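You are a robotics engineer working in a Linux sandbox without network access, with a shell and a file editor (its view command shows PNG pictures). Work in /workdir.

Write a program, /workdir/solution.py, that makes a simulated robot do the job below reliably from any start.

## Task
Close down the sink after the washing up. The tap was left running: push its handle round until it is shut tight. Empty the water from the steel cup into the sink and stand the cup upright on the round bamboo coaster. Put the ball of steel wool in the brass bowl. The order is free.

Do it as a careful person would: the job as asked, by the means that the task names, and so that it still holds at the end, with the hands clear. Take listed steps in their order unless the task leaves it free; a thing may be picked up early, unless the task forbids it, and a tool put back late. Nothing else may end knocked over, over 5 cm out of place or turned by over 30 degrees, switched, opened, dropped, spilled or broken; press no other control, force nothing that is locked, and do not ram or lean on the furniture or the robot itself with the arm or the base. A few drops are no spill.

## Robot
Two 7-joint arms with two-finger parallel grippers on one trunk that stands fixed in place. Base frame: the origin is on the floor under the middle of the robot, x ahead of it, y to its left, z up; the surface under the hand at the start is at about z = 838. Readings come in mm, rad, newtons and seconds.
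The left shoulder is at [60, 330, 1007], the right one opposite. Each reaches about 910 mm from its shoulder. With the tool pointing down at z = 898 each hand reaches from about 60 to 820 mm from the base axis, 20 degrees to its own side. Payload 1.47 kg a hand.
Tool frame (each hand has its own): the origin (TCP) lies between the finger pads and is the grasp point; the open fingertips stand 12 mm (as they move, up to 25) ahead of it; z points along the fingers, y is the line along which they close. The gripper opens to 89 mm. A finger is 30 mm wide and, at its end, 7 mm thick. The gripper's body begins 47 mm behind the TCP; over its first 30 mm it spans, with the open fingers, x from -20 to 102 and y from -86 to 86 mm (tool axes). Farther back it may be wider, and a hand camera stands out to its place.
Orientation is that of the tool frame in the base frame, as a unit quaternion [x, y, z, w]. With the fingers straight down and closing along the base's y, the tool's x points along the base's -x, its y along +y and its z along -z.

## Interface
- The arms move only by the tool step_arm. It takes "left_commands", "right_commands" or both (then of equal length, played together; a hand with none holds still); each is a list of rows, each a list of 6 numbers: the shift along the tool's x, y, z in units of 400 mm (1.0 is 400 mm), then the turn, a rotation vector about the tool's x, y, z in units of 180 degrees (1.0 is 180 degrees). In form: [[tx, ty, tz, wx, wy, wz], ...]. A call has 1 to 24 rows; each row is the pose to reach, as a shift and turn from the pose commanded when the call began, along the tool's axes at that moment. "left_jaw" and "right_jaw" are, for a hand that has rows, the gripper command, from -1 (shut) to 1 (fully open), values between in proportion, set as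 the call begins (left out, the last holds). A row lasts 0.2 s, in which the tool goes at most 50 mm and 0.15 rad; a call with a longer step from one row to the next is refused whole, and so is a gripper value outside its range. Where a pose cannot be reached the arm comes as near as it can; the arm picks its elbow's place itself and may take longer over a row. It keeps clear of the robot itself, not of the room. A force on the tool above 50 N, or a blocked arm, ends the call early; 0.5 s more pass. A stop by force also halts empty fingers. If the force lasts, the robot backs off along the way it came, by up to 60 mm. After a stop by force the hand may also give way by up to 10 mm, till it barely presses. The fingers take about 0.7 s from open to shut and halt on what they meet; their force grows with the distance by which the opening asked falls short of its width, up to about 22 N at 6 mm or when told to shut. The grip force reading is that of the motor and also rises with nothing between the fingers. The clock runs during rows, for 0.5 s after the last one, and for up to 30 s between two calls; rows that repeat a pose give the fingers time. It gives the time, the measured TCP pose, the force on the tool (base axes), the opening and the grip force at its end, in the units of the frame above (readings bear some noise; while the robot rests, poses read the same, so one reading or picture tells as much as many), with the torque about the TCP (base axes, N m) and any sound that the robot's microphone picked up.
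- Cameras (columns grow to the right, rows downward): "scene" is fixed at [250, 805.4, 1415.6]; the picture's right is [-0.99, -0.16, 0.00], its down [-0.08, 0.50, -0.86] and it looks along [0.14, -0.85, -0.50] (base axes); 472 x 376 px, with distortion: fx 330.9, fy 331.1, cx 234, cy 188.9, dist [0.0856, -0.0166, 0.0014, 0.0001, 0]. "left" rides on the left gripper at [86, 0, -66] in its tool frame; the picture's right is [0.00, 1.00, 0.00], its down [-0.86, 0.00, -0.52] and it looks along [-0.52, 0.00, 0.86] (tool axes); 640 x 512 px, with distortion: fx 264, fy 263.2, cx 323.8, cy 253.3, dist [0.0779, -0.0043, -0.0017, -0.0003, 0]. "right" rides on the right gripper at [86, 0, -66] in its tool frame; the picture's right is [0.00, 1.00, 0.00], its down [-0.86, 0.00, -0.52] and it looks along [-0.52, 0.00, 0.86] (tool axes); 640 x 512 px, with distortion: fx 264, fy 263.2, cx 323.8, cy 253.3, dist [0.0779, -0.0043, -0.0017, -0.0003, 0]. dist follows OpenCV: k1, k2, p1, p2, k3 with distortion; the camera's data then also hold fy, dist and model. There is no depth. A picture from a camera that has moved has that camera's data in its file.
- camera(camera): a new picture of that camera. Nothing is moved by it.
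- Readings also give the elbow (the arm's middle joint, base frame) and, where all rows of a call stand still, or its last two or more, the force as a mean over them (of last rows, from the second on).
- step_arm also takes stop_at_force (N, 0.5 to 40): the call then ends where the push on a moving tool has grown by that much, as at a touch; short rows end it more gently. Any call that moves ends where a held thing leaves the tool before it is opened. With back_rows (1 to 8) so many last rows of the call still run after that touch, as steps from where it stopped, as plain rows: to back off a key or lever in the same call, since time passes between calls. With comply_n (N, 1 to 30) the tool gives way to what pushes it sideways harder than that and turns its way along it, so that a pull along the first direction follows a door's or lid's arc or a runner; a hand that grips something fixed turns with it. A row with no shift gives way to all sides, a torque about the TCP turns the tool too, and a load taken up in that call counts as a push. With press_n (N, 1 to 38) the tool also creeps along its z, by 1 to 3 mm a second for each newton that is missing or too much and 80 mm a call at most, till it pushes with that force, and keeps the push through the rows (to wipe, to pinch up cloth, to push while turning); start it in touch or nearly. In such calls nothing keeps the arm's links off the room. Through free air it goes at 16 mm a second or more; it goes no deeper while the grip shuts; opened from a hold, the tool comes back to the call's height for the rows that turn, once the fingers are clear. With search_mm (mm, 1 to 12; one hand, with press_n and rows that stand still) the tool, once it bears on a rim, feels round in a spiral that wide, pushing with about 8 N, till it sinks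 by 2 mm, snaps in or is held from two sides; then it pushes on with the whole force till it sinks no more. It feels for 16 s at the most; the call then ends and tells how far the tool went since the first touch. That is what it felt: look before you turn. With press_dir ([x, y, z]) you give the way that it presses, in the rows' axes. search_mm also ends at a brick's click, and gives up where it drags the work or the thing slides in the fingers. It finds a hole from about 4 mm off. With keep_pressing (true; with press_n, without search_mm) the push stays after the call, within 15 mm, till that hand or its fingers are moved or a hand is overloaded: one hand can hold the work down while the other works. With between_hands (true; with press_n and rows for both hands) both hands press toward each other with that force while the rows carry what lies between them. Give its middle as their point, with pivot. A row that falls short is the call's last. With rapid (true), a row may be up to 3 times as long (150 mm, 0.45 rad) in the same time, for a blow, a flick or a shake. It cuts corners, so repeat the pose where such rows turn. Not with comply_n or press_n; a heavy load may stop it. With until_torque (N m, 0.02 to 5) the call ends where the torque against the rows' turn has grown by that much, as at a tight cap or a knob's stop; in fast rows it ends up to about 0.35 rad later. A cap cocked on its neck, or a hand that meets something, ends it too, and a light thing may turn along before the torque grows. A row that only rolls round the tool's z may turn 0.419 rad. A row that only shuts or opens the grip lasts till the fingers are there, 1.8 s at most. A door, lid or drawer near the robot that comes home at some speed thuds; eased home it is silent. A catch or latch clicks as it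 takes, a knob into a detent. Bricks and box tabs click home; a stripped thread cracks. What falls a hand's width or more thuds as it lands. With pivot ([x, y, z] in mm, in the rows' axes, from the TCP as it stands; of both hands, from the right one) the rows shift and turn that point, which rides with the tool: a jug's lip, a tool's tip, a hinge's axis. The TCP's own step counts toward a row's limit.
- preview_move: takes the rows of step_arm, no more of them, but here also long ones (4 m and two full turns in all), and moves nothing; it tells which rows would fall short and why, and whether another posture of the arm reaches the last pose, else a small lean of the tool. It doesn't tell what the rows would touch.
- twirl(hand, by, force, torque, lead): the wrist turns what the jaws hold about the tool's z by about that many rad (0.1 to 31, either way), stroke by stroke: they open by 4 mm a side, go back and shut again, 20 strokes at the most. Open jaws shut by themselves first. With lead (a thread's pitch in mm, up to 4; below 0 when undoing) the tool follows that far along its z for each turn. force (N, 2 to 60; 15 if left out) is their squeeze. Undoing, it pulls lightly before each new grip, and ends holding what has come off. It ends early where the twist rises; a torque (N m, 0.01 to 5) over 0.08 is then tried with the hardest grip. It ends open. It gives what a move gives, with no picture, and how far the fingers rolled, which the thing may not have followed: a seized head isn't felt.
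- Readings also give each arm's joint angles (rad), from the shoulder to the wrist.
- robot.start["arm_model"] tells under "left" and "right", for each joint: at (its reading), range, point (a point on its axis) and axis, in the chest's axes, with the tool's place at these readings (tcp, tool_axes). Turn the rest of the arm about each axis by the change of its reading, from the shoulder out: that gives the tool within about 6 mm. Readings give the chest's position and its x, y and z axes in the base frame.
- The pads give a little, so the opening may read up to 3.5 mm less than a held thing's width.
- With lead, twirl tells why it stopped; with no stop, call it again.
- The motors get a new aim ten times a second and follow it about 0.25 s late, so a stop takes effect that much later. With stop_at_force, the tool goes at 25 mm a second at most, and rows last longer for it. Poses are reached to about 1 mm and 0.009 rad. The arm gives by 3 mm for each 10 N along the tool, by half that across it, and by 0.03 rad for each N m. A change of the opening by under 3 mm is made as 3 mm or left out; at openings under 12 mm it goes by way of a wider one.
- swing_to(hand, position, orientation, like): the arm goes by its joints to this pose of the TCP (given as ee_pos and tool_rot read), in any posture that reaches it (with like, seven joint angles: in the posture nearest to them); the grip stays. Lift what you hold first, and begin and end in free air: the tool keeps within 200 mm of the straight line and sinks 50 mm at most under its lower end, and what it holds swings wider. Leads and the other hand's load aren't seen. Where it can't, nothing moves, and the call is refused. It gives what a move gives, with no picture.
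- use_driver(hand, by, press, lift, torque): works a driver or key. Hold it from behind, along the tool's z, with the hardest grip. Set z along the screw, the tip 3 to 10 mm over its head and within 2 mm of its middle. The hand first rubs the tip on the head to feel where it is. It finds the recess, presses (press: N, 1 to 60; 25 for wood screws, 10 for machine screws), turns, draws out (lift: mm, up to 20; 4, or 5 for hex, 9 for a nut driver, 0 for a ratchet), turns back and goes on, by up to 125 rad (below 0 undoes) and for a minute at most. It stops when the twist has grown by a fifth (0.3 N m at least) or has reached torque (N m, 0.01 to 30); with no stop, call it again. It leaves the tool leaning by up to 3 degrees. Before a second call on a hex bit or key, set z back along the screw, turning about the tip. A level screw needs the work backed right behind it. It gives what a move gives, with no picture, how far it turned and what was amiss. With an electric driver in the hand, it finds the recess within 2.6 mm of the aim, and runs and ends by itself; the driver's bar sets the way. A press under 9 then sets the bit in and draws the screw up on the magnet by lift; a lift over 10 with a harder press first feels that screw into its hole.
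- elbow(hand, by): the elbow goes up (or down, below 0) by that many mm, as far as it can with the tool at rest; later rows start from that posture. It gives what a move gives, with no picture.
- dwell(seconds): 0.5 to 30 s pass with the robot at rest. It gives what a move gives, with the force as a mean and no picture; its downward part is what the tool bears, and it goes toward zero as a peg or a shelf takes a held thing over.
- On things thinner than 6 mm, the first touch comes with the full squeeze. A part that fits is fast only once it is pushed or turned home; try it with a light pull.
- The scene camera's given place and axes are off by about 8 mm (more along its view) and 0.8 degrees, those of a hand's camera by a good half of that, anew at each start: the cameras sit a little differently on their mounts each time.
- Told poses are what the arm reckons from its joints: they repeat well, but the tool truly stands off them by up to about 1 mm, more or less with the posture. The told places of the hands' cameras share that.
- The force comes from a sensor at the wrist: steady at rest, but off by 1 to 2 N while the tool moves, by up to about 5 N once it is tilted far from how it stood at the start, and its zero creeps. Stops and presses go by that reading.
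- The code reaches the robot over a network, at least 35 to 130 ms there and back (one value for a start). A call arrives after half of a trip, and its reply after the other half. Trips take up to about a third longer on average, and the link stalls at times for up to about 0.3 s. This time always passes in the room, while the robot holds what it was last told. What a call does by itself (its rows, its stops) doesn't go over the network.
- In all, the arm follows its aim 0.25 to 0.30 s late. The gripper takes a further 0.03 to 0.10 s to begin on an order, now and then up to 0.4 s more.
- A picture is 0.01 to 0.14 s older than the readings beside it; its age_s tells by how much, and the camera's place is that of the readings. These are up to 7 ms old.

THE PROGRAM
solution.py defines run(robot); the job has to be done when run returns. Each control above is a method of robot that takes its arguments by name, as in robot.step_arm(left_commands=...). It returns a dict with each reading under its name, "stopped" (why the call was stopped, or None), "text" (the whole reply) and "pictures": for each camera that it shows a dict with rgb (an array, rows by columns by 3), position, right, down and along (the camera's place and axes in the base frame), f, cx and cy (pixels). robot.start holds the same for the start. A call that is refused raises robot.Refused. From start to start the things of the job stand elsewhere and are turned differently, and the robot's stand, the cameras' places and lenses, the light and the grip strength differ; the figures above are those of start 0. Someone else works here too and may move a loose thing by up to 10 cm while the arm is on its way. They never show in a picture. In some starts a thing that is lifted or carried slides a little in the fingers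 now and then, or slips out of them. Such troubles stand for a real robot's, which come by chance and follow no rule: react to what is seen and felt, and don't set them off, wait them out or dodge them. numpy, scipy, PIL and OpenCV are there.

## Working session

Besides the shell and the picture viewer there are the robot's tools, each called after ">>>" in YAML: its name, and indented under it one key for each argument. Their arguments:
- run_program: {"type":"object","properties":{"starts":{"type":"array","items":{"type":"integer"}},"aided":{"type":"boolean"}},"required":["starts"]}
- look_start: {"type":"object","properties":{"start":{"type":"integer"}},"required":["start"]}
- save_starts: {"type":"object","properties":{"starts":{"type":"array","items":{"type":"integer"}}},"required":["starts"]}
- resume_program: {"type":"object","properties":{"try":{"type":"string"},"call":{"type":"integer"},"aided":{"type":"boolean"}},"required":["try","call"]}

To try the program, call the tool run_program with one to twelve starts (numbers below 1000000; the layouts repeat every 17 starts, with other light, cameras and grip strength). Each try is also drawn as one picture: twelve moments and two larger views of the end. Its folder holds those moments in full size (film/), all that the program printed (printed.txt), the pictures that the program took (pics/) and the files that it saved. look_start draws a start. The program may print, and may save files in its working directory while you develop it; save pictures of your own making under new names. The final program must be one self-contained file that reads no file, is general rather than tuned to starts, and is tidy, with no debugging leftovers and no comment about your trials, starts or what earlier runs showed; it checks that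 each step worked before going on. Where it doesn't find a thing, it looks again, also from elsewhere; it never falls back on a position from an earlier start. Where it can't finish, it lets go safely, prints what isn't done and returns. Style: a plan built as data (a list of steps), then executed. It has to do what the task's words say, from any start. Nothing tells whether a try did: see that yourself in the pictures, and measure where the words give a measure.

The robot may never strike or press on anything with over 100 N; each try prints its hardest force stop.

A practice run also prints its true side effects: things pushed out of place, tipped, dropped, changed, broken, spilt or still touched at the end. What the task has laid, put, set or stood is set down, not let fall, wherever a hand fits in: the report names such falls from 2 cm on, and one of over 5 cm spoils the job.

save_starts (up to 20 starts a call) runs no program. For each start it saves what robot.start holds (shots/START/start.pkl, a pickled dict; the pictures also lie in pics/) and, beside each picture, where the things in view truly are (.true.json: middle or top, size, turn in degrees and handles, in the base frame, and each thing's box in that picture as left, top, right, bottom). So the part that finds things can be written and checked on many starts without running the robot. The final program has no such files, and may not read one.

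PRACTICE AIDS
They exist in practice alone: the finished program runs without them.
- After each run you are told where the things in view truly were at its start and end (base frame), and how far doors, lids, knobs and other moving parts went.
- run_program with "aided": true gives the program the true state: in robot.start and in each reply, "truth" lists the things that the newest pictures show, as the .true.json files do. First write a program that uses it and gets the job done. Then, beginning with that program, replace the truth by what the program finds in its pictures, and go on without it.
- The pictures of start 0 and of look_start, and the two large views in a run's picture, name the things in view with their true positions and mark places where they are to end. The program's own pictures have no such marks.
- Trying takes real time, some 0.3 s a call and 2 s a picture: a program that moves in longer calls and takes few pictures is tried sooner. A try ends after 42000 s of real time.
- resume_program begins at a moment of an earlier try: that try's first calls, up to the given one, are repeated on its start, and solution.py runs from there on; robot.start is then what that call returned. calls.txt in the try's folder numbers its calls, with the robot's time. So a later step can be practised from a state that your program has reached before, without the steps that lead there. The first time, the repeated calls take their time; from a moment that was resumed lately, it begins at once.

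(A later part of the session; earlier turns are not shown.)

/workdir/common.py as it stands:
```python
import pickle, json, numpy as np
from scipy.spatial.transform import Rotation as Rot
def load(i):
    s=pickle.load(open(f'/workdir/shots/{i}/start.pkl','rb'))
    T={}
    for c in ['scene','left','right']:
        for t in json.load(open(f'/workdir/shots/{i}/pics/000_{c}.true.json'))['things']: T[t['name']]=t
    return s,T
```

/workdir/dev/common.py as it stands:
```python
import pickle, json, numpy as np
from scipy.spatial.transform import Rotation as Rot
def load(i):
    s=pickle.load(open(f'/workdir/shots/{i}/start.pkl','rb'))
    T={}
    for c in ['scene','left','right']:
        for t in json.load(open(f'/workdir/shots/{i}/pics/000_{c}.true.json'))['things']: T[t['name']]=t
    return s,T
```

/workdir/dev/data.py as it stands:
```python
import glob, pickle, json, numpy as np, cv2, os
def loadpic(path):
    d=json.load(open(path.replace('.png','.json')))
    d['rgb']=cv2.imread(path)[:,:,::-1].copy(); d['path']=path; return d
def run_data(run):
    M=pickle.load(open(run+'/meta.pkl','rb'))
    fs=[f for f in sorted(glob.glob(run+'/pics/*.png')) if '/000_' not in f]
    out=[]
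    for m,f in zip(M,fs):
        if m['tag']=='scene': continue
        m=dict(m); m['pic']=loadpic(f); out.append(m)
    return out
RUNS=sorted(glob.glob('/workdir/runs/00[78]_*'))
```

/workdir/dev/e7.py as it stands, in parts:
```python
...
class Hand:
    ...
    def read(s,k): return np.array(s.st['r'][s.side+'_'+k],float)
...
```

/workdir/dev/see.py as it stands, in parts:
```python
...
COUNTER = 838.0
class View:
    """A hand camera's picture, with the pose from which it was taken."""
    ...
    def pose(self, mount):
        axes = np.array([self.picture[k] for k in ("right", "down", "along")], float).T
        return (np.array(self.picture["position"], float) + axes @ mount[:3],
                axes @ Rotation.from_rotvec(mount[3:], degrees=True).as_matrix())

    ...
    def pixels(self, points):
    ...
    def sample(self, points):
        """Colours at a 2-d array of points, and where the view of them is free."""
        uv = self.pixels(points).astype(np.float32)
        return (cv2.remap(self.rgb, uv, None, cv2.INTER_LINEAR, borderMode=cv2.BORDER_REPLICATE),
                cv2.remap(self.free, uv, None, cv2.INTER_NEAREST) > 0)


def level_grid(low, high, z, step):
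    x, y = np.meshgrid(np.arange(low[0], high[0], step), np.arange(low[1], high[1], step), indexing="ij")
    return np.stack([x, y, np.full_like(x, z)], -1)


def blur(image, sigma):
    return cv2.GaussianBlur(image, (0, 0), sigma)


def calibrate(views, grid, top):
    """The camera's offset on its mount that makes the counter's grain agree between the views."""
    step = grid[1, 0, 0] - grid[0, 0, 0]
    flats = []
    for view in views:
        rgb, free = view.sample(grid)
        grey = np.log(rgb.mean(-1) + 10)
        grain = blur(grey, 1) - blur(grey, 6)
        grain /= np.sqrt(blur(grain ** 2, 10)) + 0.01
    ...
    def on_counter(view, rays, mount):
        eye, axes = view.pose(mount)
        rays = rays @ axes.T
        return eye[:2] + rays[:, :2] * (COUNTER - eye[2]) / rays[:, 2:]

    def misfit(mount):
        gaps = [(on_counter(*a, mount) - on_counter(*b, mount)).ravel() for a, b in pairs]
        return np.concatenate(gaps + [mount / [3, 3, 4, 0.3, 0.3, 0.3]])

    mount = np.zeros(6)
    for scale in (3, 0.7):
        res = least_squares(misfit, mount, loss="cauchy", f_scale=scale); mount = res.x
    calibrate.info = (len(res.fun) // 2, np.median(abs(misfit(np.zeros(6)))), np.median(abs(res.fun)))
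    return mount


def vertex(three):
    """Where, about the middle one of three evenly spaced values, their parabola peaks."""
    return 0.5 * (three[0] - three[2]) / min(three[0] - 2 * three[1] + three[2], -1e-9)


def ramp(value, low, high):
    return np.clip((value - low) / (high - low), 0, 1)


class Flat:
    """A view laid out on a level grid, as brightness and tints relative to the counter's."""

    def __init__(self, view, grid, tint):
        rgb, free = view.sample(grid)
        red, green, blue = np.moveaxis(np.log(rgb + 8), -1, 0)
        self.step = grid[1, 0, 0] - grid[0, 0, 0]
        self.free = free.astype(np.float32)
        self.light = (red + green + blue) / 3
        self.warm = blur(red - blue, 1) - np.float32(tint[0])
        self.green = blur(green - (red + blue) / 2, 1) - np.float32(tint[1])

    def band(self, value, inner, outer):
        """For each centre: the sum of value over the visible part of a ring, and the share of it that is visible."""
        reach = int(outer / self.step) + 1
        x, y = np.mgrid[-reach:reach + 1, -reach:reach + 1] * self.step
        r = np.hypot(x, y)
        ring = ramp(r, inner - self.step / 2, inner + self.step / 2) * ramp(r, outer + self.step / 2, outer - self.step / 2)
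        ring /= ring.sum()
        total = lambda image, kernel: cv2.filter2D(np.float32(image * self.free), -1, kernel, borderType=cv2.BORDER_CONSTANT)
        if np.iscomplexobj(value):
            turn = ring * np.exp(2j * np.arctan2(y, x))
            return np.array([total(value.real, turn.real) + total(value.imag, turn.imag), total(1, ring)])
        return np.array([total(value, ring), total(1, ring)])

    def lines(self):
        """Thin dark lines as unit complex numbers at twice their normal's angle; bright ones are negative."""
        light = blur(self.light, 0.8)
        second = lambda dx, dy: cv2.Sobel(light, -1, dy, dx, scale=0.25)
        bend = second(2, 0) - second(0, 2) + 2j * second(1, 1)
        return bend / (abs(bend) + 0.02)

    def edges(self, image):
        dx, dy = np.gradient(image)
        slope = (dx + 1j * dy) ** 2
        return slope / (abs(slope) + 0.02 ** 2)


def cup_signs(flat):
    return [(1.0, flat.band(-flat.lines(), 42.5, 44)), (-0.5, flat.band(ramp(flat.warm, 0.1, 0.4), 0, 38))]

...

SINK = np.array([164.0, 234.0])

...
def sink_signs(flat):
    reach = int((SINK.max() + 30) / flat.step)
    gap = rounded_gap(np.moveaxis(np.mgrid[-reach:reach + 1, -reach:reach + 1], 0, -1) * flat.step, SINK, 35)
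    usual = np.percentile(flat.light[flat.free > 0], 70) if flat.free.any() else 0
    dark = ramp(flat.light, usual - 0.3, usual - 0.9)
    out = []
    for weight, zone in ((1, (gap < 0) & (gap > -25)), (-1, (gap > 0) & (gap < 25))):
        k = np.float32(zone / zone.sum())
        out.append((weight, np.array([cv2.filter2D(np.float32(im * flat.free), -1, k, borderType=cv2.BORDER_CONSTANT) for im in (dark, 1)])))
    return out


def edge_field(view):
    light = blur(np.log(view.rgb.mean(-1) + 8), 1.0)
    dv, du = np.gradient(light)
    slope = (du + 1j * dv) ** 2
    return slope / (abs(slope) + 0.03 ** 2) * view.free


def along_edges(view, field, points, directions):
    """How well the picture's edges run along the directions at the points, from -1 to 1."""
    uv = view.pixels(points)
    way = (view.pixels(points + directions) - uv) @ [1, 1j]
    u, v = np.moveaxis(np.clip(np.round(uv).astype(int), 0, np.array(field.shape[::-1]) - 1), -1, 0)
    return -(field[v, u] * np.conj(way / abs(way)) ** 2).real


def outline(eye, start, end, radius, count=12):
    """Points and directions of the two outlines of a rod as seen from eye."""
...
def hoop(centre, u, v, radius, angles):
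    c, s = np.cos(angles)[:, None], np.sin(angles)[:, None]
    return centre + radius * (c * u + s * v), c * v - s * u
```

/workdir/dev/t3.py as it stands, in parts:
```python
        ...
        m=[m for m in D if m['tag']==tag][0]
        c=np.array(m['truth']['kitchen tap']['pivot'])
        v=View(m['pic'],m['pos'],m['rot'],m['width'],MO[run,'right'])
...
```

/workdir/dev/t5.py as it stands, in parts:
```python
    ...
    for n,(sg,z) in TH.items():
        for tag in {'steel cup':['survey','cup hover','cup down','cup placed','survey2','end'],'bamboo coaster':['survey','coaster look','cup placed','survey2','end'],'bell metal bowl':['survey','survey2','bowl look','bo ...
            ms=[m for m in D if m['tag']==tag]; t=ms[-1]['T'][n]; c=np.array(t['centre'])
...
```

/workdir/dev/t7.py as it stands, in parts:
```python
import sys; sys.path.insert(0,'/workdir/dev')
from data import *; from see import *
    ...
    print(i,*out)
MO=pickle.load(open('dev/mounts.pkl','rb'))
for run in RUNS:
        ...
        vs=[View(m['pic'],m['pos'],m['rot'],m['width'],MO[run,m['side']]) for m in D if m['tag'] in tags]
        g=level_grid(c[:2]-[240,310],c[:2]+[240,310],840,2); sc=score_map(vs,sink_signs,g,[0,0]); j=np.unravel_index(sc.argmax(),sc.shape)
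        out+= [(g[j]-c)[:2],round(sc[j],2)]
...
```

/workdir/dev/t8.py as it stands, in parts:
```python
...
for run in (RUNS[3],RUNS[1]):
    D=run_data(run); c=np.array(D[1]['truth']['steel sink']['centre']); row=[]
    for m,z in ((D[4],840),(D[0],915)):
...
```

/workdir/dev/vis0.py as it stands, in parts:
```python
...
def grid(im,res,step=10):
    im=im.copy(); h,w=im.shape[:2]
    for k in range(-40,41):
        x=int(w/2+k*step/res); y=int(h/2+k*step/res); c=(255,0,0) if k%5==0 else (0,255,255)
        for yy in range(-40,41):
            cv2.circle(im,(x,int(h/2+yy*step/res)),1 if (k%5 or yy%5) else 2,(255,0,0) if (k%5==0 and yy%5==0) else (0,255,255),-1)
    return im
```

View /workdir/pics/ra.png

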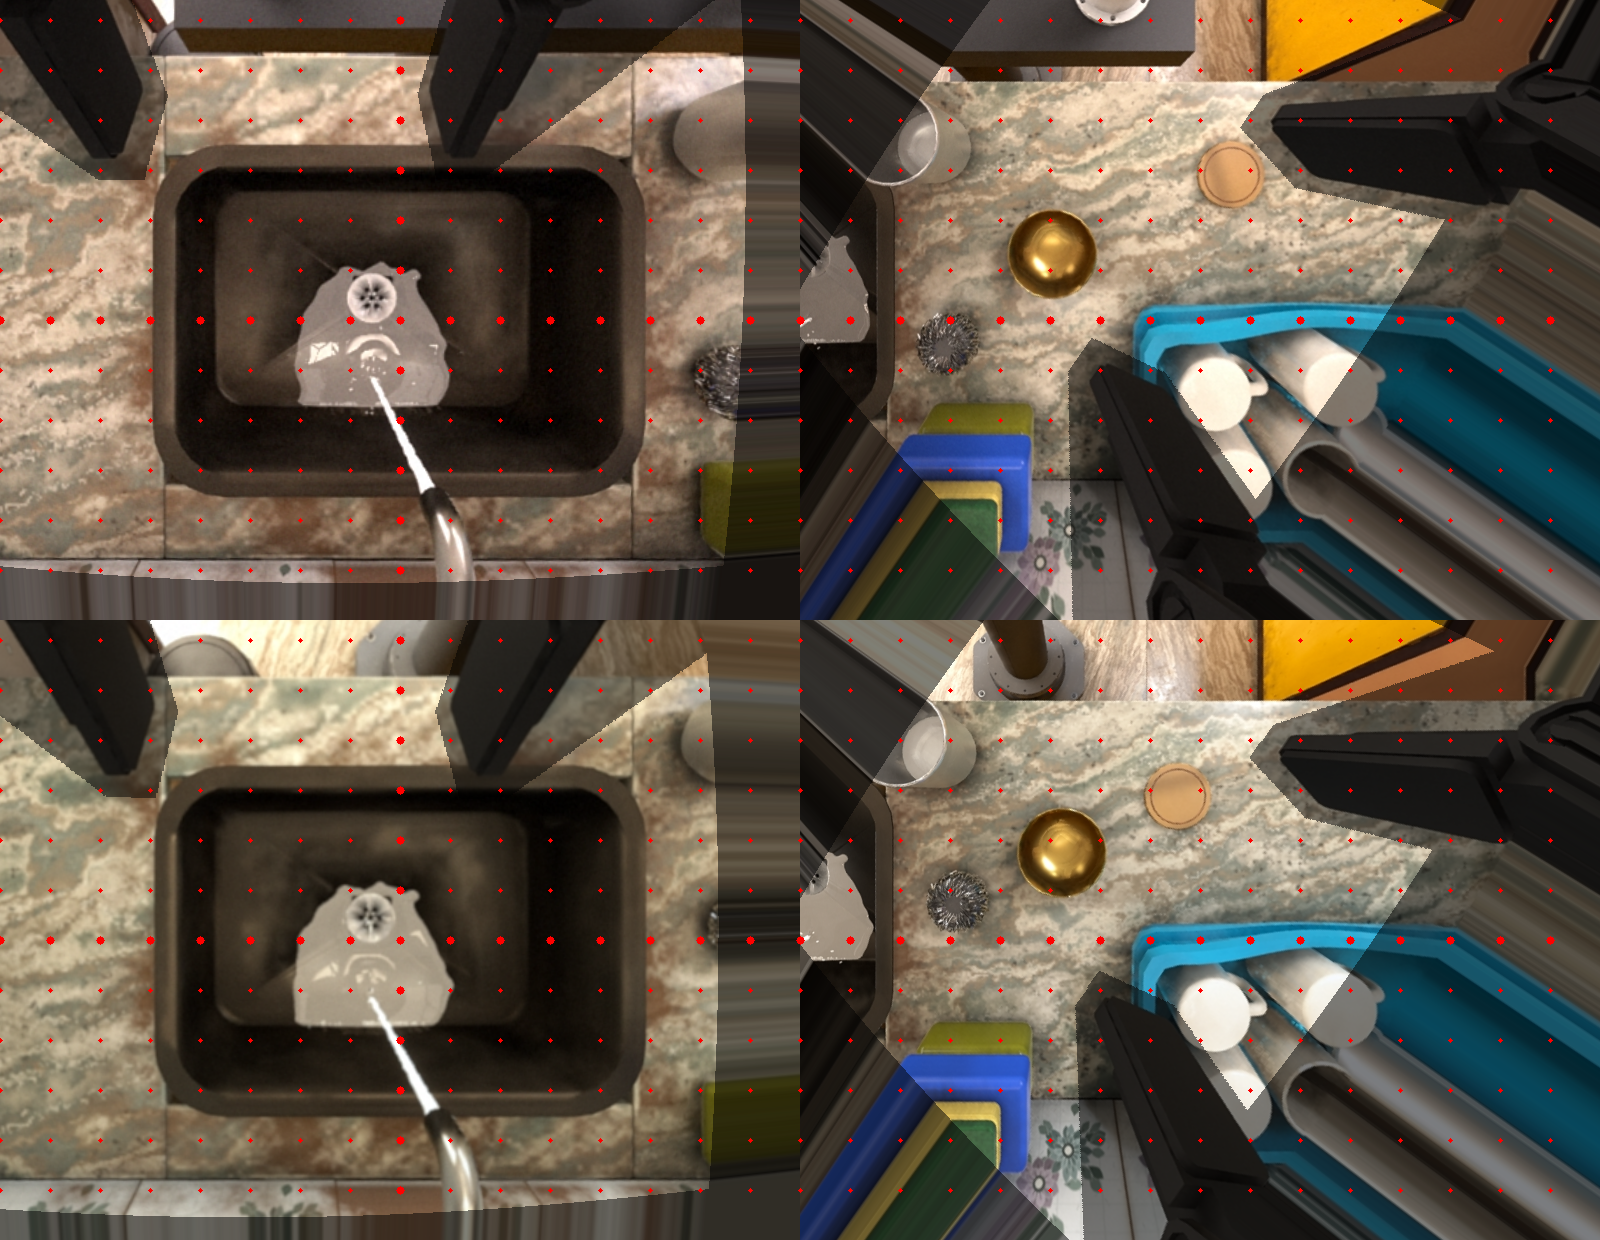

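```bash
cd /workdir && sed -i 's/SINK = np.array(\[164.0, 234.0\])/SINK = np.array([176.0, 246.0])/; s/SINK, 35)/SINK, 50)/' dev/see.py && python3 dev/t7.py && cat > dev/t9.py <<'E'
import sys; sys.path.insert(0,'/workdir/dev')
from data import *; from see import *
import itertools
np.set_printoptions(precision=2,suppress=True,linewidth=170)
MO=pickle.load(open('dev/mounts.pkl','rb'))
W=[]
for run in RUNS:
    for m in run_data(run):
        if m['tag'].startswith('tap'):
            v=View(m['pic'],m['pos'],m['rot'],m['width'],MO[run,'right']); t=m['truth']['kitchen tap']; W.append((v,edge_field(v),np.array(t['pivot']),t['now']))
X,Y,Z=np.eye(3)
def best(name,f,*rs):
    R=[(np.mean([along_edges(v,e,*f(v,p,a,*q)).mean() for v,e,p,a in W]),q) for q in itertools.product(*rs)]
    R.sort(key=lambda r:-r[0]); print(name,[(round(float(s),2),np.array(q)) for s,q in R[:4]])
best('stem',lambda v,p,a,r,z0:outline(v.eye,p+z0*Z,p+(z0+15)*Z,r),np.arange(9,15,.5),[-45,-30,-15,0])
best('spout',lambda v,p,a,r,z,x:outline(v.eye,p+[x,0,z],p+[x-20,0,z],r),np.arange(7,13,1.),np.arange(-44,-24,2.),[-15,-35])
best('top',lambda v,p,a,r,z:hoop(p+z*Z,X,Y,r,np.linspace(-1.6,1.6,12)),np.arange(9,15,.5),np.arange(8,22,1.))
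best('flange',lambda v,p,a,r,x,z:hoop(p+[x,0,z],Y,Z,r,np.linspace(-.5,3.6,16)),np.arange(20,30,1.),np.arange(36,52,2.),np.arange(-40,-26,2.))
D=lambda a:np.array([-np.cos(np.radians(a)),-np.sin(np.radians(a)),0])
best('lever',lambda v,p,a,r,z:outline(v.eye,p+z*Z+16*D(a),p+z*Z+44*D(a),r),np.arange(3,9,.5),np.arange(6,18,1.))
E
time python3 dev/t9.py
```

```text
0 [0. 0.] 0.63 0.45 [-5.  0.] 0.65 0.46 [5. 0.] 0.7 0.37
1 [ 0. -5.] 0.61 0.44 [ 0. -5.] 0.6 0.44 [0. 0.] 0.65 0.37
2 [5. 5.] 0.64 0.35 [10. -5.] 0.65 0.35 [0. 5.] 0.73 0.46
3 [0. 0.] 0.61 0.3 [-5.  0.] 0.71 0.43 [10.  0.] 0.66 0.36
4 [0. 5.] 0.59 0.45 [5. 5.] 0.64 0.37 [  0. -10.] 0.61 0.38
5 [-5.  5.] 0.65 0.47 [-10.   0.] 0.66 0.4 [-5.  5.] 0.74 0.44
6 [5. 0.] 0.66 0.4 [5. 0.] 0.67 0.44 [5. 0.] 0.65 0.39
7 [ 10. -10.] 0.72 0.34 [  5. -10.] 0.77 0.39 [ 10. -10.] 0.72 0.41
8 [5. 0.] 0.64 0.36 [0. 0.] 0.65 0.4 [5. 0.] 0.69 0.42
9 [0. 5.] 0.62 0.39 [ 0. 10.] 0.66 0.42 [0. 0.] 0.65 0.34
10 [10. -5.] 0.79 0.4 [10. -5.] 0.78 0.45 [ 10. -10.] 0.81 0.47
11 [-5.  5.] 0.59 0.41 [5. 5.] 0.65 0.4 [-10.   0.] 0.65 0.43
12 [ 0. -5.] 0.66 0.33 [-10.  -5.] 0.73 0.35 [ 5. -5.] 0.74 0.46
13 [ 5. -5.] 0.67 0.46 [ 5. -5.] 0.64 0.37 [0. 0.] 0.74 0.43
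14 [0. 0.] 0.68 0.37 [0. 5.] 0.76 0.47 [ 5. -5.] 0.69 0.48
15 [  0. -10.] 0.56 0.35 [ -5. -15.] 0.67 0.44 [10.  0.] 0.65 0.42
16 [5. 0.] 0.67 0.33 [5. 5.] 0.63 0.41 [5. 0.] 0.71 0.36
start12 [ 0. -2.] 0.6 [ 8. 24.] 0.48
_start7 [0. 0.] 0.74 [4. 2.] 0.55
_start9 [ 0. -2.] 0.72 [ 12. -24.] 0.46
start18 [ 2. -4.] 0.6 [ 20. -22.] 0.5
start19 [2. 0.] 0.7 [ 12. -22.] 0.47
start20 [ 2. -2.] 0.64 [ 16. -24.] 0.48
start21 [ 4. -2.] 0.65 [ 18. -20.] 0.44
start22 [ 0. -6.] 0.62 [18. 22.] 0.47
start23 [ 2. -2.] 0.65 [ 18. -20.] 0.46
start25 [ 0. -2.] 0.61 [ 20. -22.] 0.48
start27 [4. 0.] 0.62 [ 14. -22.] 0.5
stem [(0.42, array([ 12., -30.])), (0.41, array([ 12.5, -30. ])), (0.41, array([ 13., -30.])), (0.4, array([ 11.5, -30. ]))]
spout [(0.61, array([  9., -40., -35.])), (0.6, array([ 10., -40., -35.])), (0.6, array([  9., -38., -35.])), (0.6, array([  8., -42., -35.]))]
top [(0.49, array([13., 15.])), (0.49, array([12.5, 15. ])), (0.48, array([12., 16.])), (0.48, array([12.5, 16. ]))]
flange [(0.61, array([ 26.,  42., -40.])), (0.56, array([ 25.,  42., -38.])), (0.56, array([ 26.,  40., -38.])), (0.56, array([ 25.,  42., -40.]))]
lever [(0.71, array([ 4.5, 15. ])), (0.7, array([ 4., 16.])), (0.7, array([ 4.5, 16. ])), (0.7, array([ 4., 15.]))]
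real	0m8.880s
user	0m8.695s
sys	0m0.352s
```

```bash
cd /workdir && python3 - <<'E'
s=open('dev/see.py').read()
s=s[:s.index('class Flat:')]
s+='''class Flat:
    """A view laid out on a level grid, as brightness and tints relative to the counter's."""

    def __init__(self, view, grid, tint=(0, 0)):
        rgb, free = view.sample(grid)
        red, green, blue = np.moveaxis(np.log(rgb + 8), -1, 0)
        self.step = grid[1, 0, 0] - grid[0, 0, 0]
        self.free = free
        self.light = (red + green + blue) / 3
        self.warm = blur(red - blue, 1) - np.float32(tint[0])
        self.green = blur(green - (red + blue) / 2, 1) - np.float32(tint[1])

    def band(self, value, inner, outer, order=0, core=(0, 0)):
        """For each centre, the sum of value over the visible part of a ring round it, and the share that is visible.

        With a core the ring runs round a rectangle of these half sizes. Complex values are directions, taken at
        order times their angle, and count as far as they agree with the ring's outward normal.
        """
        reach = int((outer + max(core)) / self.step) + 1
        x, y = np.mgrid[-reach:reach + 1, -reach:reach + 1] * self.step
        outward = x - np.clip(x, -core[0], core[0]) + 1j * (y - np.clip(y, -core[1], core[1]))
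        half = self.step / 2
        ring = ramp(abs(outward), inner - half, inner + half) * ramp(abs(outward), outer + half, outer - half)
        ring /= ring.sum()
        turned = ring * np.exp(1j * order * np.angle(outward))

        def summed(image, kernel):
            return cv2.filter2D(np.float32(image * self.free), -1, kernel, borderType=cv2.BORDER_CONSTANT)

        total = summed(value.real, turned.real) + (summed(value.imag, turned.imag) if order else 0)
        return np.array([total, summed(1, ring)])

    def lines(self):
        """Thin dark lines, at twice the angle of their normal; bright lines have the other sign."""
        light = blur(self.light, 0.8)
        xx, xy, yy = (cv2.Sobel(light, -1, n, 2 - n, scale=0.25) for n in range(3))
        return softened(xx - yy + 2j * xy, 0.02)


def softened(directions, noise):
    """Complex numbers brought to about length one, or less where they are as weak as noise."""
    return directions / (abs(directions) + noise)


def slopes(image):
    dx, dy = np.gradient(image)
    return softened(dx + 1j * dy, 0.02)


def sink_signs(flat):
    usual = np.percentile(flat.light[flat.free], 70) if flat.free.any() else 0
    dark = ramp(flat.light, usual - 0.3, usual - 0.9)
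    core = SINK - 50
    return [(0.6, flat.band(slopes(blur(flat.light, 1)), 49, 51, 1, core)),
            (0.4, flat.band(dark, 5, 45, 0, core)), (-0.4, flat.band(dark, 55, 75, 0, core))]


def cup_signs(flat):
    return [(1.0, flat.band(-flat.lines(), 42.5, 44, 2)), (-0.5, flat.band(ramp(flat.warm, 0.1, 0.4), 0, 38))]


def coaster_signs(flat):
    tan = ramp(flat.warm, 0.1, 0.35)
    return [(0.8, flat.band(flat.lines(), 33.5, 35, 2)), (0.4, flat.band(tan, 0, 39)), (-0.4, flat.band(tan, 44, 52))]


def bowl_signs(flat):
    gold = ramp(flat.warm, 0.3, 0.6) * ramp(flat.green, 0.05, 0.13)
    return [(0.5, flat.band(-slopes(flat.warm), 47.5, 49.5, 1)), (0.5, flat.band(gold, 40, 47)), (-0.5, flat.band(gold, 50, 57))]


def scourer_signs(flat):
    rough = blur(abs(blur(flat.light, 0.6) - blur(flat.light, 2)), 1.5)
    wire = ramp(rough, 0.03, 0.07) * ramp(flat.warm, 0.1, 0)
    return [(1.0, flat.band(wire, 8, 32)), (-0.7, flat.band(wire, 39, 48))]


def score_map(views, signs, grid, tint):
    found = [signs(Flat(view, grid, tint)) for view in views]
    score = 0
    for parts in zip(*found):
        total, seen = sum(sums for _, sums in parts)
        score = score + parts[0][0] * total / np.maximum(seen, 0.5)
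    return score


SINK = np.array([176.0, 246.0])
X, Y, Z = np.eye(3)


def edge_fit(view, points, directions):
    """How well the picture's edges run along the directions at the points: the mean over the last axis, -1 to 1."""
    dv, du = np.gradient(blur(np.log(view.rgb.mean(-1) + 8), 1.0))
    edges = softened((du + 1j * dv) ** 2, 0.001) * view.free
    uv = view.pixels(points)
    way = (view.pixels(points + directions) - uv) @ [1, 1j]
    u, v = np.moveaxis(np.clip(np.round(uv).astype(int), 0, np.array(edges.shape[::-1]) - 1), -1, 0)
    return -(edges[v, u] * np.conj(way / abs(way)) ** 2).real.mean(-1)


def tap_outline(eye):
    """Points and directions on the outline of the tap's fixed parts, from the top of its stem, as seen from eye."""
    parts = []
    for start, end, radius in (((0, 0, -50), (0, 0, -15), 12), ((-25, 0, -55), (-60, 0, -55), 9.5)):
        middle, axis = np.linspace(start, end, 10), np.subtract(end, start) / 35
        side = np.cross(axis, middle - eye)
        side *= radius / np.linalg.norm(side, axis=-1, keepdims=True)
        parts += [(middle + sign * side, np.tile(axis, (10, 1))) for sign in (-1, 1)]
    for centre, u, v, radius in (((0, 0, 0), Y, X, 12.5), ((42, 0, -55), Y, Z, 26)):
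        angle = np.linspace(-0.3, 3.4, 16)[:, None]
        parts.append((centre + radius * (np.cos(angle) * u + np.sin(angle) * v), np.cos(angle) * v - np.sin(angle) * u))
    return [np.vstack(column) for column in zip(*parts)]


def find_tap(views, guess):
    """The top of the tap's stem and how well it fits."""
    for reach, step in ((24, 2), (2, 0.5)):
        tops = guess + np.mgrid[(slice(-reach, reach + step, step),) * 3].reshape(3, -1).T
        outlines = [tap_outline(view.eye - guess) for view in views]
        fits = np.mean([edge_fit(view, tops[:, None] + points, ways) for view, (points, ways) in zip(views, outlines)], 0)
        guess = tops[fits.argmax()]
    return guess, fits.max()


def find_lever(views, top):
    """The lever's angle from shut, and how well it fits."""
    angles = np.arange(-20, 110.0)
    turns = Rotation.from_euler("z", angles, degrees=True).as_matrix()
    edges = np.array([(-r, y, z) for r in range(16, 46, 2) for y in (-4.5, 4.5) for z in (0.5, -9)])
    points = top + np.swapaxes(turns @ edges.T, 1, 2)
    fits = np.mean([edge_fit(view, points, turns[:, None, :, 0]) for view in views], 0)
    return angles[fits.argmax()], fits.max(), fits[abs(angles-angles[fits.argmax()])>20].max()
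'''
open('dev/see.py','w').write(s)
E
sed -i "s/840,2); sc/840,2); g=level_grid(c[:2]-[280,350],c[:2]+[280,350],840,2); sc/" dev/t7.py; python3 dev/t7.py; cat > dev/t10.py <<'E'
import sys; sys.path.insert(0,'/workdir/dev')
from data import *; from see import *
import time
np.set_printoptions(precision=2,suppress=True,linewidth=170)
MO=pickle.load(open('dev/mounts.pkl','rb'))
rng=np.random.default_rng(0)
for run in RUNS:
    D=run_data(run); out=[]
    for tags in (('tap1','tap2','tap3'),('tap2','tap3'),('tap1s','tap2s')):
        ms=[m for m in D if m['tag'] in tags]; t=ms[0]['truth']['kitchen tap']; p=np.array(t['pivot'])+[0,0,15]
        vs=[View(m['pic'],m['pos'],m['rot'],m['width'],MO[run,'right']) for m in ms]
        top,f=find_tap(vs,p+rng.uniform(-15,15,3)); out+=[top-p,round(f,2),np.array(find_lever(vs,top)),'|']
    print(run[-7:],*out)
E
time python3 dev/t10.py
```

```text
0 [5. 0.] 0.74 0.56 [-5.  0.] 0.81 0.52 [10.  0.] 0.81 0.44
1 [-5. -5.] 0.78 0.54 [-5. -5.] 0.78 0.51 [-5.  0.] 0.79 0.43
2 [5. 0.] 0.77 0.49 [ 5. -5.] 0.78 0.49 [5. 5.] 0.8 0.49
3 [0. 0.] 0.76 0.47 [-10.   5.] 0.81 0.52 [ 5. -5.] 0.78 0.48
4 [-5. -5.] 0.74 0.65 [-5. 10.] 0.79 0.53 [ -5. -10.] 0.78 0.52
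5 [-5.  0.] 0.78 0.68 [-15.   0.] 0.78 0.53 [-5.  5.] 0.84 0.57
6 [0. 0.] 0.78 0.57 [5. 0.] 0.81 0.55 [0. 0.] 0.77 0.47
7 [ 10. -10.] 0.76 0.49 [  5. -10.] 0.8 0.47 [ 15. -10.] 0.81 0.46
8 [5. 0.] 0.76 0.51 [-5.  0.] 0.76 0.51 [5. 0.] 0.81 0.53
9 [-5. 10.] 0.74 0.54 [-5. 10.] 0.79 0.54 [-10.  -5.] 0.73 0.48
10 [10. -5.] 0.86 0.52 [10. -5.] 0.85 0.5 [ 10. -10.] 0.86 0.56
11 [-5.  5.] 0.72 0.55 [0. 5.] 0.76 0.52 [-15.  -5.] 0.78 0.49
12 [ 0. -5.] 0.75 0.51 [-10.  -5.] 0.81 0.49 [ 5. -5.] 0.83 0.52
13 [ 5. -5.] 0.79 0.63 [  5. -10.] 0.77 0.46 [0. 0.] 0.83 0.51
14 [0. 0.] 0.81 0.59 [0. 5.] 0.85 0.55 [ 5. -5.] 0.83 0.56
15 [  5. -10.] 0.69 0.57 [ -5. -15.] 0.77 0.54 [ 5. -5.] 0.77 0.5
16 [5. 0.] 0.79 0.45 [0. 0.] 0.78 0.52 [5. 0.] 0.82 0.51
start12 [ 0. -2.] 0.77 [2. 2.] 0.72
_start7 [0. 0.] 0.76 [0. 0.] 0.75
_start9 [0. 0.] 0.72 [ 2. -2.] 0.7
start18 [0. 2.] 0.73 [ 0. -2.] 0.71
start19 [2. 0.] 0.73 [ 0. -2.] 0.7
start20 [0. 0.] 0.69 [ 2. -2.] 0.7
start21 [ 2. -2.] 0.76 [ 0. -2.] 0.72
start22 [ 0. -2.] 0.69 [0. 0.] 0.7
start23 [2. 0.] 0.77 [2. 0.] 0.72
start25 [0. 0.] 0.65 [2. 0.] 0.69
start27 [2. 0.] 0.79 [-2.  0.] 0.71
start12 [-0.39  1.09  1.23] 0.58 [59.    0.6   0.23] | [-0.5   1.4   1.38] 0.56 [59.    0.71  0.27] | [ 1.2   1.38 -0.69] 0.63 [-1.    0.66  0.23] |
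_start7 [-0.95 -1.02  0.58] 0.57 [58.    0.61  0.17] | [ 1.22 -0.49 -2.61] 0.54 [60.    0.68  0.24] | [-0.73 -1.1   1.24] 0.67 [-2.    0.65  0.23] |
_start9 [-0.51 -0.82  0.85] 0.6 [59.    0.63  0.28] | [-1.27 -0.88  1.42] 0.59 [59.    0.73  0.24] | [ 1.46 -0.99 -1.08] 0.65 [-3.    0.71  0.32] |
start18 [ 0.93 -1.43 -0.49] 0.59 [59.    0.55  0.2 ] | [ 0.65 -1.33  0.55] 0.57 [58.    0.71  0.23] | [-1.36 -2.24  1.81] 0.66 [-1.    0.68  0.17] |
start19 [-1.92  1.68  1.02] 0.57 [60.    0.66  0.22] | [-0.77  2.15  0.66] 0.57 [59.    0.81  0.25] | [-2.17  1.14  1.25] 0.68 [0.   0.58 0.24] |
start20 [-1.29 -2.19  0.7 ] 0.58 [60.    0.62  0.24] | [-0.98 -2.02  1.11] 0.57 [59.    0.76  0.23] | [ 2.18 -1.21 -1.24] 0.64 [0.   0.67 0.23] |
start21 [-1.92 -0.99  1.01] 0.6 [55.    0.55  0.18] | [-0.61 -1.08 -0.44] 0.58 [60.    0.69  0.23] | [-1.36 -1.04  0.22] 0.68 [-1.    0.68  0.21] |
start22 [-0.09 -0.04  0.16] 0.58 [58.    0.63  0.25] | [ 0.49  0.76 -1.05] 0.57 [59.    0.69  0.22] | [ 2.66  1.87 -2.69] 0.63 [0.   0.73 0.25] |
start23 [ 0.21  1.14 -0.5 ] 0.59 [58.    0.6   0.23] | [-1.24  1.61  1.85] 0.57 [59.    0.72  0.22] | [-0.03 -0.2   1.23] 0.66 [0.   0.67 0.19] |
start25 [-0.08  1.88  0.57] 0.58 [58.    0.61  0.21] | [ 0.94  2.53 -0.67] 0.57 [58.    0.71  0.24] | [ 0.46  1.95 -0.63] 0.68 [-1.    0.73  0.23] |
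start27 [-4.68  0.04  1.44] 0.59 [58.    0.62  0.25] | [-3.09  0.44 -0.28] 0.57 [58.    0.76  0.21] | [-3.54  0.68  0.2 ] 0.66 [0.   0.7  0.22] |
real	0m12.856s
user	0m11.838s
sys	0m1.180s
```

```bash
cd /workdir && cat > dev/t11.py <<'E'
import sys; sys.path.insert(0,'/workdir/dev')
from data import *; import see; from see import *
np.set_printoptions(precision=2,suppress=True,linewidth=170)
src=open('dev/see.py').read()
a=src.index('def calibrate'); b=src.index('def vertex')
f=src[a:b].replace('def calibrate','def cal7').replace('calibrate.info','cal7.info').replace('eye, axes = view.pose(mount)','eye, axes = view.pose(mount[:6]); rays=rays*[1,1,1+mount[6]/100]').replace('0.3, 0.3, 0.3]','0.3, 0.3, 0.3,1]').replace('np.zeros(6)','np.zeros(7)')
exec(f)
from scipy.spatial.transform import Rotation
for run in RUNS:
    D=run_data(run); sink=np.array(D[1]['truth']['steel sink']['centre'])[:2]
    g=level_grid(sink+[-300,-500],sink+[260,900],COUNTER,1.5); d=g[...,:2]-sink
    top=(d[...,0]>-262)&(d[...,0]<235)&(d[...,1]>-485)&~((abs(d[...,0])<176)&(abs(d[...,1])<246))
    for side in ('left','right'):
        tg=('survey','survey2','cup hover','scourer hover','scourer placed') if side=='left' else ('rsurvey','tap1','tap2','tap3')
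        V=[View(m['pic'],m['pos'],m['rot'],m['width'],np.zeros(6)) for m in D if m['side']==side and m['tag'] in tg]
        p=loadpic(run+f'/pics/000_{side}.png'); A=np.array([p['right'],p['down'],p['along']]).T
        R=A@np.linalg.inv(np.array([[0,1,0],[-.857,0,-.515],[-.515,0,.857]]).T); V.append(View(p,np.array(p['position'])-R@[86,0,-66],R,89,np.zeros(6)))
        mo=calibrate(V,g,top); m7=cal7(V,g,top); print(run[-7:],side[0],mo,np.array(calibrate.info),m7,np.array(cal7.info[2:]))
E
python3 dev/t11.py
```

```text
start12 l [ 5.93  2.03  4.68 -0.39 -0.11  0.06] [3410.      3.07    0.3 ] [ 5.81  1.76  3.8  -0.42 -0.09  0.06  0.3 ] [0.29]
start12 r [0.87 3.53 4.78 0.34 0.27 0.25] [834.     2.45   0.29] [0.95 3.42 4.25 0.32 0.26 0.25 0.12] [0.27]
_start7 l [-1.98 -5.2   7.79 -0.02  0.25 -0.1 ] [3296.      3.      0.23] [-1.98 -5.23  7.71 -0.02  0.25 -0.09  0.03] [0.23]
_start7 r [ 2.27 -0.54  4.06  0.71  0.35 -0.26] [763.     4.17   0.33] [ 2.48 -0.8   2.45  0.68  0.32 -0.25  0.38] [0.33]
_start9 l [-2.48  4.98 -3.18  0.58 -0.65 -0.14] [3272.      2.77    0.3 ] [-2.39  5.12 -2.55  0.6  -0.66 -0.14 -0.24] [0.29]
_start9 r [-0.92  1.71 -7.03 -0.3  -0.13 -0.21] [801.     3.5    0.32] [-0.87  2.02 -5.1  -0.26 -0.13 -0.22 -0.47] [0.3]
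start18 l [-4.24 -0.65  7.39 -0.4  -0.11 -0.4 ] [3464.      2.44    0.19] [-4.28 -0.67  7.22 -0.4  -0.11 -0.4   0.06] [0.19]
start18 r [-6.16 -0.85 -1.51 -0.37 -0.35  0.33] [747.     5.57   0.3 ] [-6.   -0.73 -0.24 -0.35 -0.37  0.33 -0.32] [0.28]
start19 l [ 1.18 -1.51 -6.46  0.11 -0.35 -0.22] [3167.      2.3     0.28] [ 1.18 -1.5  -6.45  0.11 -0.35 -0.22 -0.01] [0.28]
start19 r [-1.82 -1.29 -4.27 -0.28  0.01  0.33] [807.     2.14   0.62] [-1.69 -0.74 -1.22 -0.22 -0.01  0.29 -0.74] [0.59]
start20 l [-0.97 -0.64  8.52 -0.22 -0.07 -0.  ] [3371.      2.15    0.22] [-0.96 -0.63  8.53 -0.22 -0.07 -0.   -0.  ] [0.22]
start20 r [ 2.8   0.19  1.37 -0.53 -0.31  0.17] [783.     3.57   0.27] [ 3.02  0.62  3.67 -0.47 -0.34  0.16 -0.57] [0.26]
start21 l [-2.54  6.49 -6.61 -0.26 -0.15  0.58] [3132.      3.63    0.32] [-2.62  6.42 -7.04 -0.26 -0.14  0.58  0.13] [0.32]
start21 r [-4.74  7.39  2.29  0.39  0.02  0.14] [835.     5.97   0.35] [-4.68  7.48  2.75  0.41  0.02  0.14 -0.11] [0.34]
start22 l [-0.83  3.15 -3.48 -0.14  0.22  0.17] [2727.      1.47    0.35] [-0.74  3.24 -2.9  -0.13  0.21  0.17 -0.2 ] [0.34]
start22 r [-0.3   1.46  4.08 -0.37 -0.18  0.01] [878.     3.87   0.25] [-0.33  1.52  4.43 -0.36 -0.17  0.01 -0.09] [0.25]
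start23 l [-1.69 -3.74  7.28 -0.11 -0.85 -0.6 ] [3350.      4.09    0.34] [-1.69 -3.73  7.33 -0.11 -0.85 -0.6  -0.02] [0.34]
start23 r [2.03 0.66 6.88 0.03 0.35 0.13] [850.     3.56   0.4 ] [ 2.3   0.92  8.66  0.07  0.32  0.14 -0.43] [0.37]
start25 l [ 3.28 -1.95 -2.59 -0.58  0.29  0.05] [3215.      2.87    0.23] [ 3.26 -2.14 -3.16 -0.6   0.29  0.06  0.21] [0.23]
start25 r [ 4.19  4.44  5.33 -0.3  -0.2  -0.66] [845.     5.99   0.31] [ 4.06  4.19  3.86 -0.33 -0.19 -0.66  0.37] [0.33]
start27 l [-1.19  1.58  5.44 -0.06  0.09 -0.09] [3059.      1.62    0.24] [-1.21  1.56  5.33 -0.06  0.09 -0.09  0.04] [0.25]
start27 r [-0.73 -0.76  3.13  0.09 -0.07 -0.71] [860.     3.38   0.84] [-0.26  0.05  5.71  0.2  -0.11 -0.69 -0.61] [0.83]
```

```bash
cd /workdir && cat > dev/t12.py <<'E'
import sys; sys.path.insert(0,'/workdir/dev')
from data import *; import see; from see import *
np.set_printoptions(precision=1,suppress=True,linewidth=170)
src=open('dev/see.py').read()
a=src.index('def calibrate'); b=src.index('def vertex')
f=src[a:b].replace('def calibrate','def cal7').replace('calibrate.info','cal7.info').replace('    return mount','    for a,b in pairs: g=on_counter(*a,mount)-on_counter(*b,mount); print("  ",views.index(a[0]),views.index(b[0]),len(g),np.median(g,0),np.median(abs(g-np.median(g,0))).round(2),end="")\n    return mount')
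exec(f)
for run in (RUNS[-1],RUNS[4],RUNS[3]):
    D=run_data(run); sink=np.array(D[1]['truth']['steel sink']['centre'])[:2]
    g=level_grid(sink+[-300,-500],sink+[260,900],COUNTER,1.5); d=g[...,:2]-sink
    top=(d[...,0]>-262)&(d[...,0]<235)&(d[...,1]>-485)&~((abs(d[...,0])<176)&(abs(d[...,1])<246))
    ms=[m for m in D if m['side']=='right' and m['tag']!='x']
    V=[View(m['pic'],m['pos'],m['rot'],m['width'],np.zeros(6)) for m in ms]
    print(cal7(V,g,top))
    for m,v in zip(ms,V): print(m['tag'],(v.eye-m['pos'])@m['rot'],m['pic']['age_s'],end='; ')
    print()
E
python3 dev/t12.py
```

```text
   1 0 87 [-0.6 -1. ] 0.44   2 0 25 [ 0.7 -1.8] 0.47   2 1 85 [ 0.  -0.1] 0.45   3 0 31 [-0.4 -0.1] 0.32   3 1 50 [0.1 0.8] 0.35   3 2 48 [-1.1  2.2] 0.59   4 0 31 [-0.2  2.5] 0.51   4 1 47 [0.5 2.2] 0.37   4 2 32 [-0.8  3.6] 0.58   4 3 39 [0.5 2.4] 0.36   5 0 33 [-0.8 -0.2] 0.36   5 1 51 [-0.   0.4] 0.35   5 2 48 [-1.1  1.8] 0.58   5 3 76 [-0.2 -0.3] 0.1   5 4 39 [-0.7 -2.7] 0.33   6 0 32 [-0.2  2.5] 0.48   6 1 45 [0.4 2.2] 0.44   6 2 30 [-0.9  4. ] 0.72   6 3 41 [0.4 2.6] 0.47   6 4 107 [-0.1  0.1] 0.11   6 5 42 [0.7 2.8] 0.43[-1.7  2.   3.4  0.3  0.1 -0.6]
rsurvey [ 85.5  -0.3 -67.2] 0.034; rsurvey [ 86.5  -0.7 -67.2] 0.039; tap3 [ 87.1  -0.8 -67.1] 0.049; tap2 [ 87.2  -0.8 -66.9] 0.033; tap1 [ 87.5  -0.9 -66. ] 0.047; tap2s [ 87.3  -0.7 -66.9] 0.037; tap1s [ 87.4  -0.9 -66.8] 0.021; 
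   1 0 78 [-0.7 -1. ] 0.14   2 0 21 [-0.4 -0.6] 0.17   2 1 78 [0.4 0. ] 0.14   3 0 29 [-0.6 -0.3] 0.26   3 1 50 [-0.1  0.5] 0.37   3 2 49 [-0.4  0.3] 0.34   4 0 34 [0.  0.5] 0.31   4 1 35 [0.6 1.4] 0.35   4 2 33 [0.3 1.1] 0.37   4 3 49 [0.5 0.8] 0.22   5 0 36 [-0.2 -0.3] 0.31   5 1 58 [-0.   0.5] 0.33   5 2 53 [-0.6  0.3] 0.33   5 3 78 [0.2 0.1] 0.14   5 4 53 [-0.3 -0.6] 0.16   6 0 29 [-0.4  0.1] 0.34   6 1 37 [0.2 1.2] 0.28   6 2 33 [-0.2  1.1] 0.5   6 3 47 [0.2 0.4] 0.2   6 4 101 [-0.3 -0.4] 0.17   6 5 48 [-0.   0.2] 0.18[-1.2 -0.  -3.9 -0.  -0.   0.2]
rsurvey [ 86.6   0.9 -67.2] 0.025; rsurvey [ 86.    1.  -68.4] 0.03; tap3 [ 86.7   0.5 -67.6] 0.034; tap2 [ 86.3   0.5 -68.3] 0.036; tap1 [ 86.7   0.2 -68.2] 0.018; tap2s [ 86.6   0.8 -68.2] 0.018; tap1s [ 86.6  -0.3 -68.1] 0.044; 
   1 0 72 [ 0.1 -0.3] 0.18   2 0 23 [ 0.7 -0.1] 0.33   2 1 81 [0.5 0. ] 0.15   3 0 29 [-0.  -0.2] 0.26   3 1 50 [-0.2 -0.1] 0.16   3 2 48 [-0.8 -0.1] 0.2   4 0 36 [ 0.2 -0.5] 0.27   4 1 48 [-0.  -0.3] 0.2   4 2 35 [-0.5 -0.4] 0.23   4 3 34 [ 0.3 -0.3] 0.15   5 0 32 [-0.3 -0.1] 0.32   5 1 53 [-0.4  0.1] 0.16   5 2 51 [-1.  -0.1] 0.22   5 3 83 [-0.2  0.1] 0.13   5 4 39 [-0.5  0.3] 0.19   6 0 35 [-0.1  0.4] 0.24   6 1 45 [-0.   0.5] 0.21   6 2 36 [-0.6  0.4] 0.26   6 3 40 [0.1 0.6] 0.23   6 4 117 [-0.3  0.9] 0.14   6 5 40 [0.3 0.5] 0.18[-5.9 -0.5 -1.5 -0.4 -0.4  0.3]
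rsurvey [ 87.8  -0.3 -67.2] 0.031; rsurvey [ 87.8   1.3 -67. ] 0.032; tap3 [ 88.2   0.2 -66. ] 0.052; tap2 [ 87.4   1.3 -66.6] 0.023; tap1 [ 87.    2.1 -66.9] 0.054; tap2s [ 87.8   1.  -66.6] 0.034; tap1s [ 87.3   1.7 -66.9] 0.042; 
```

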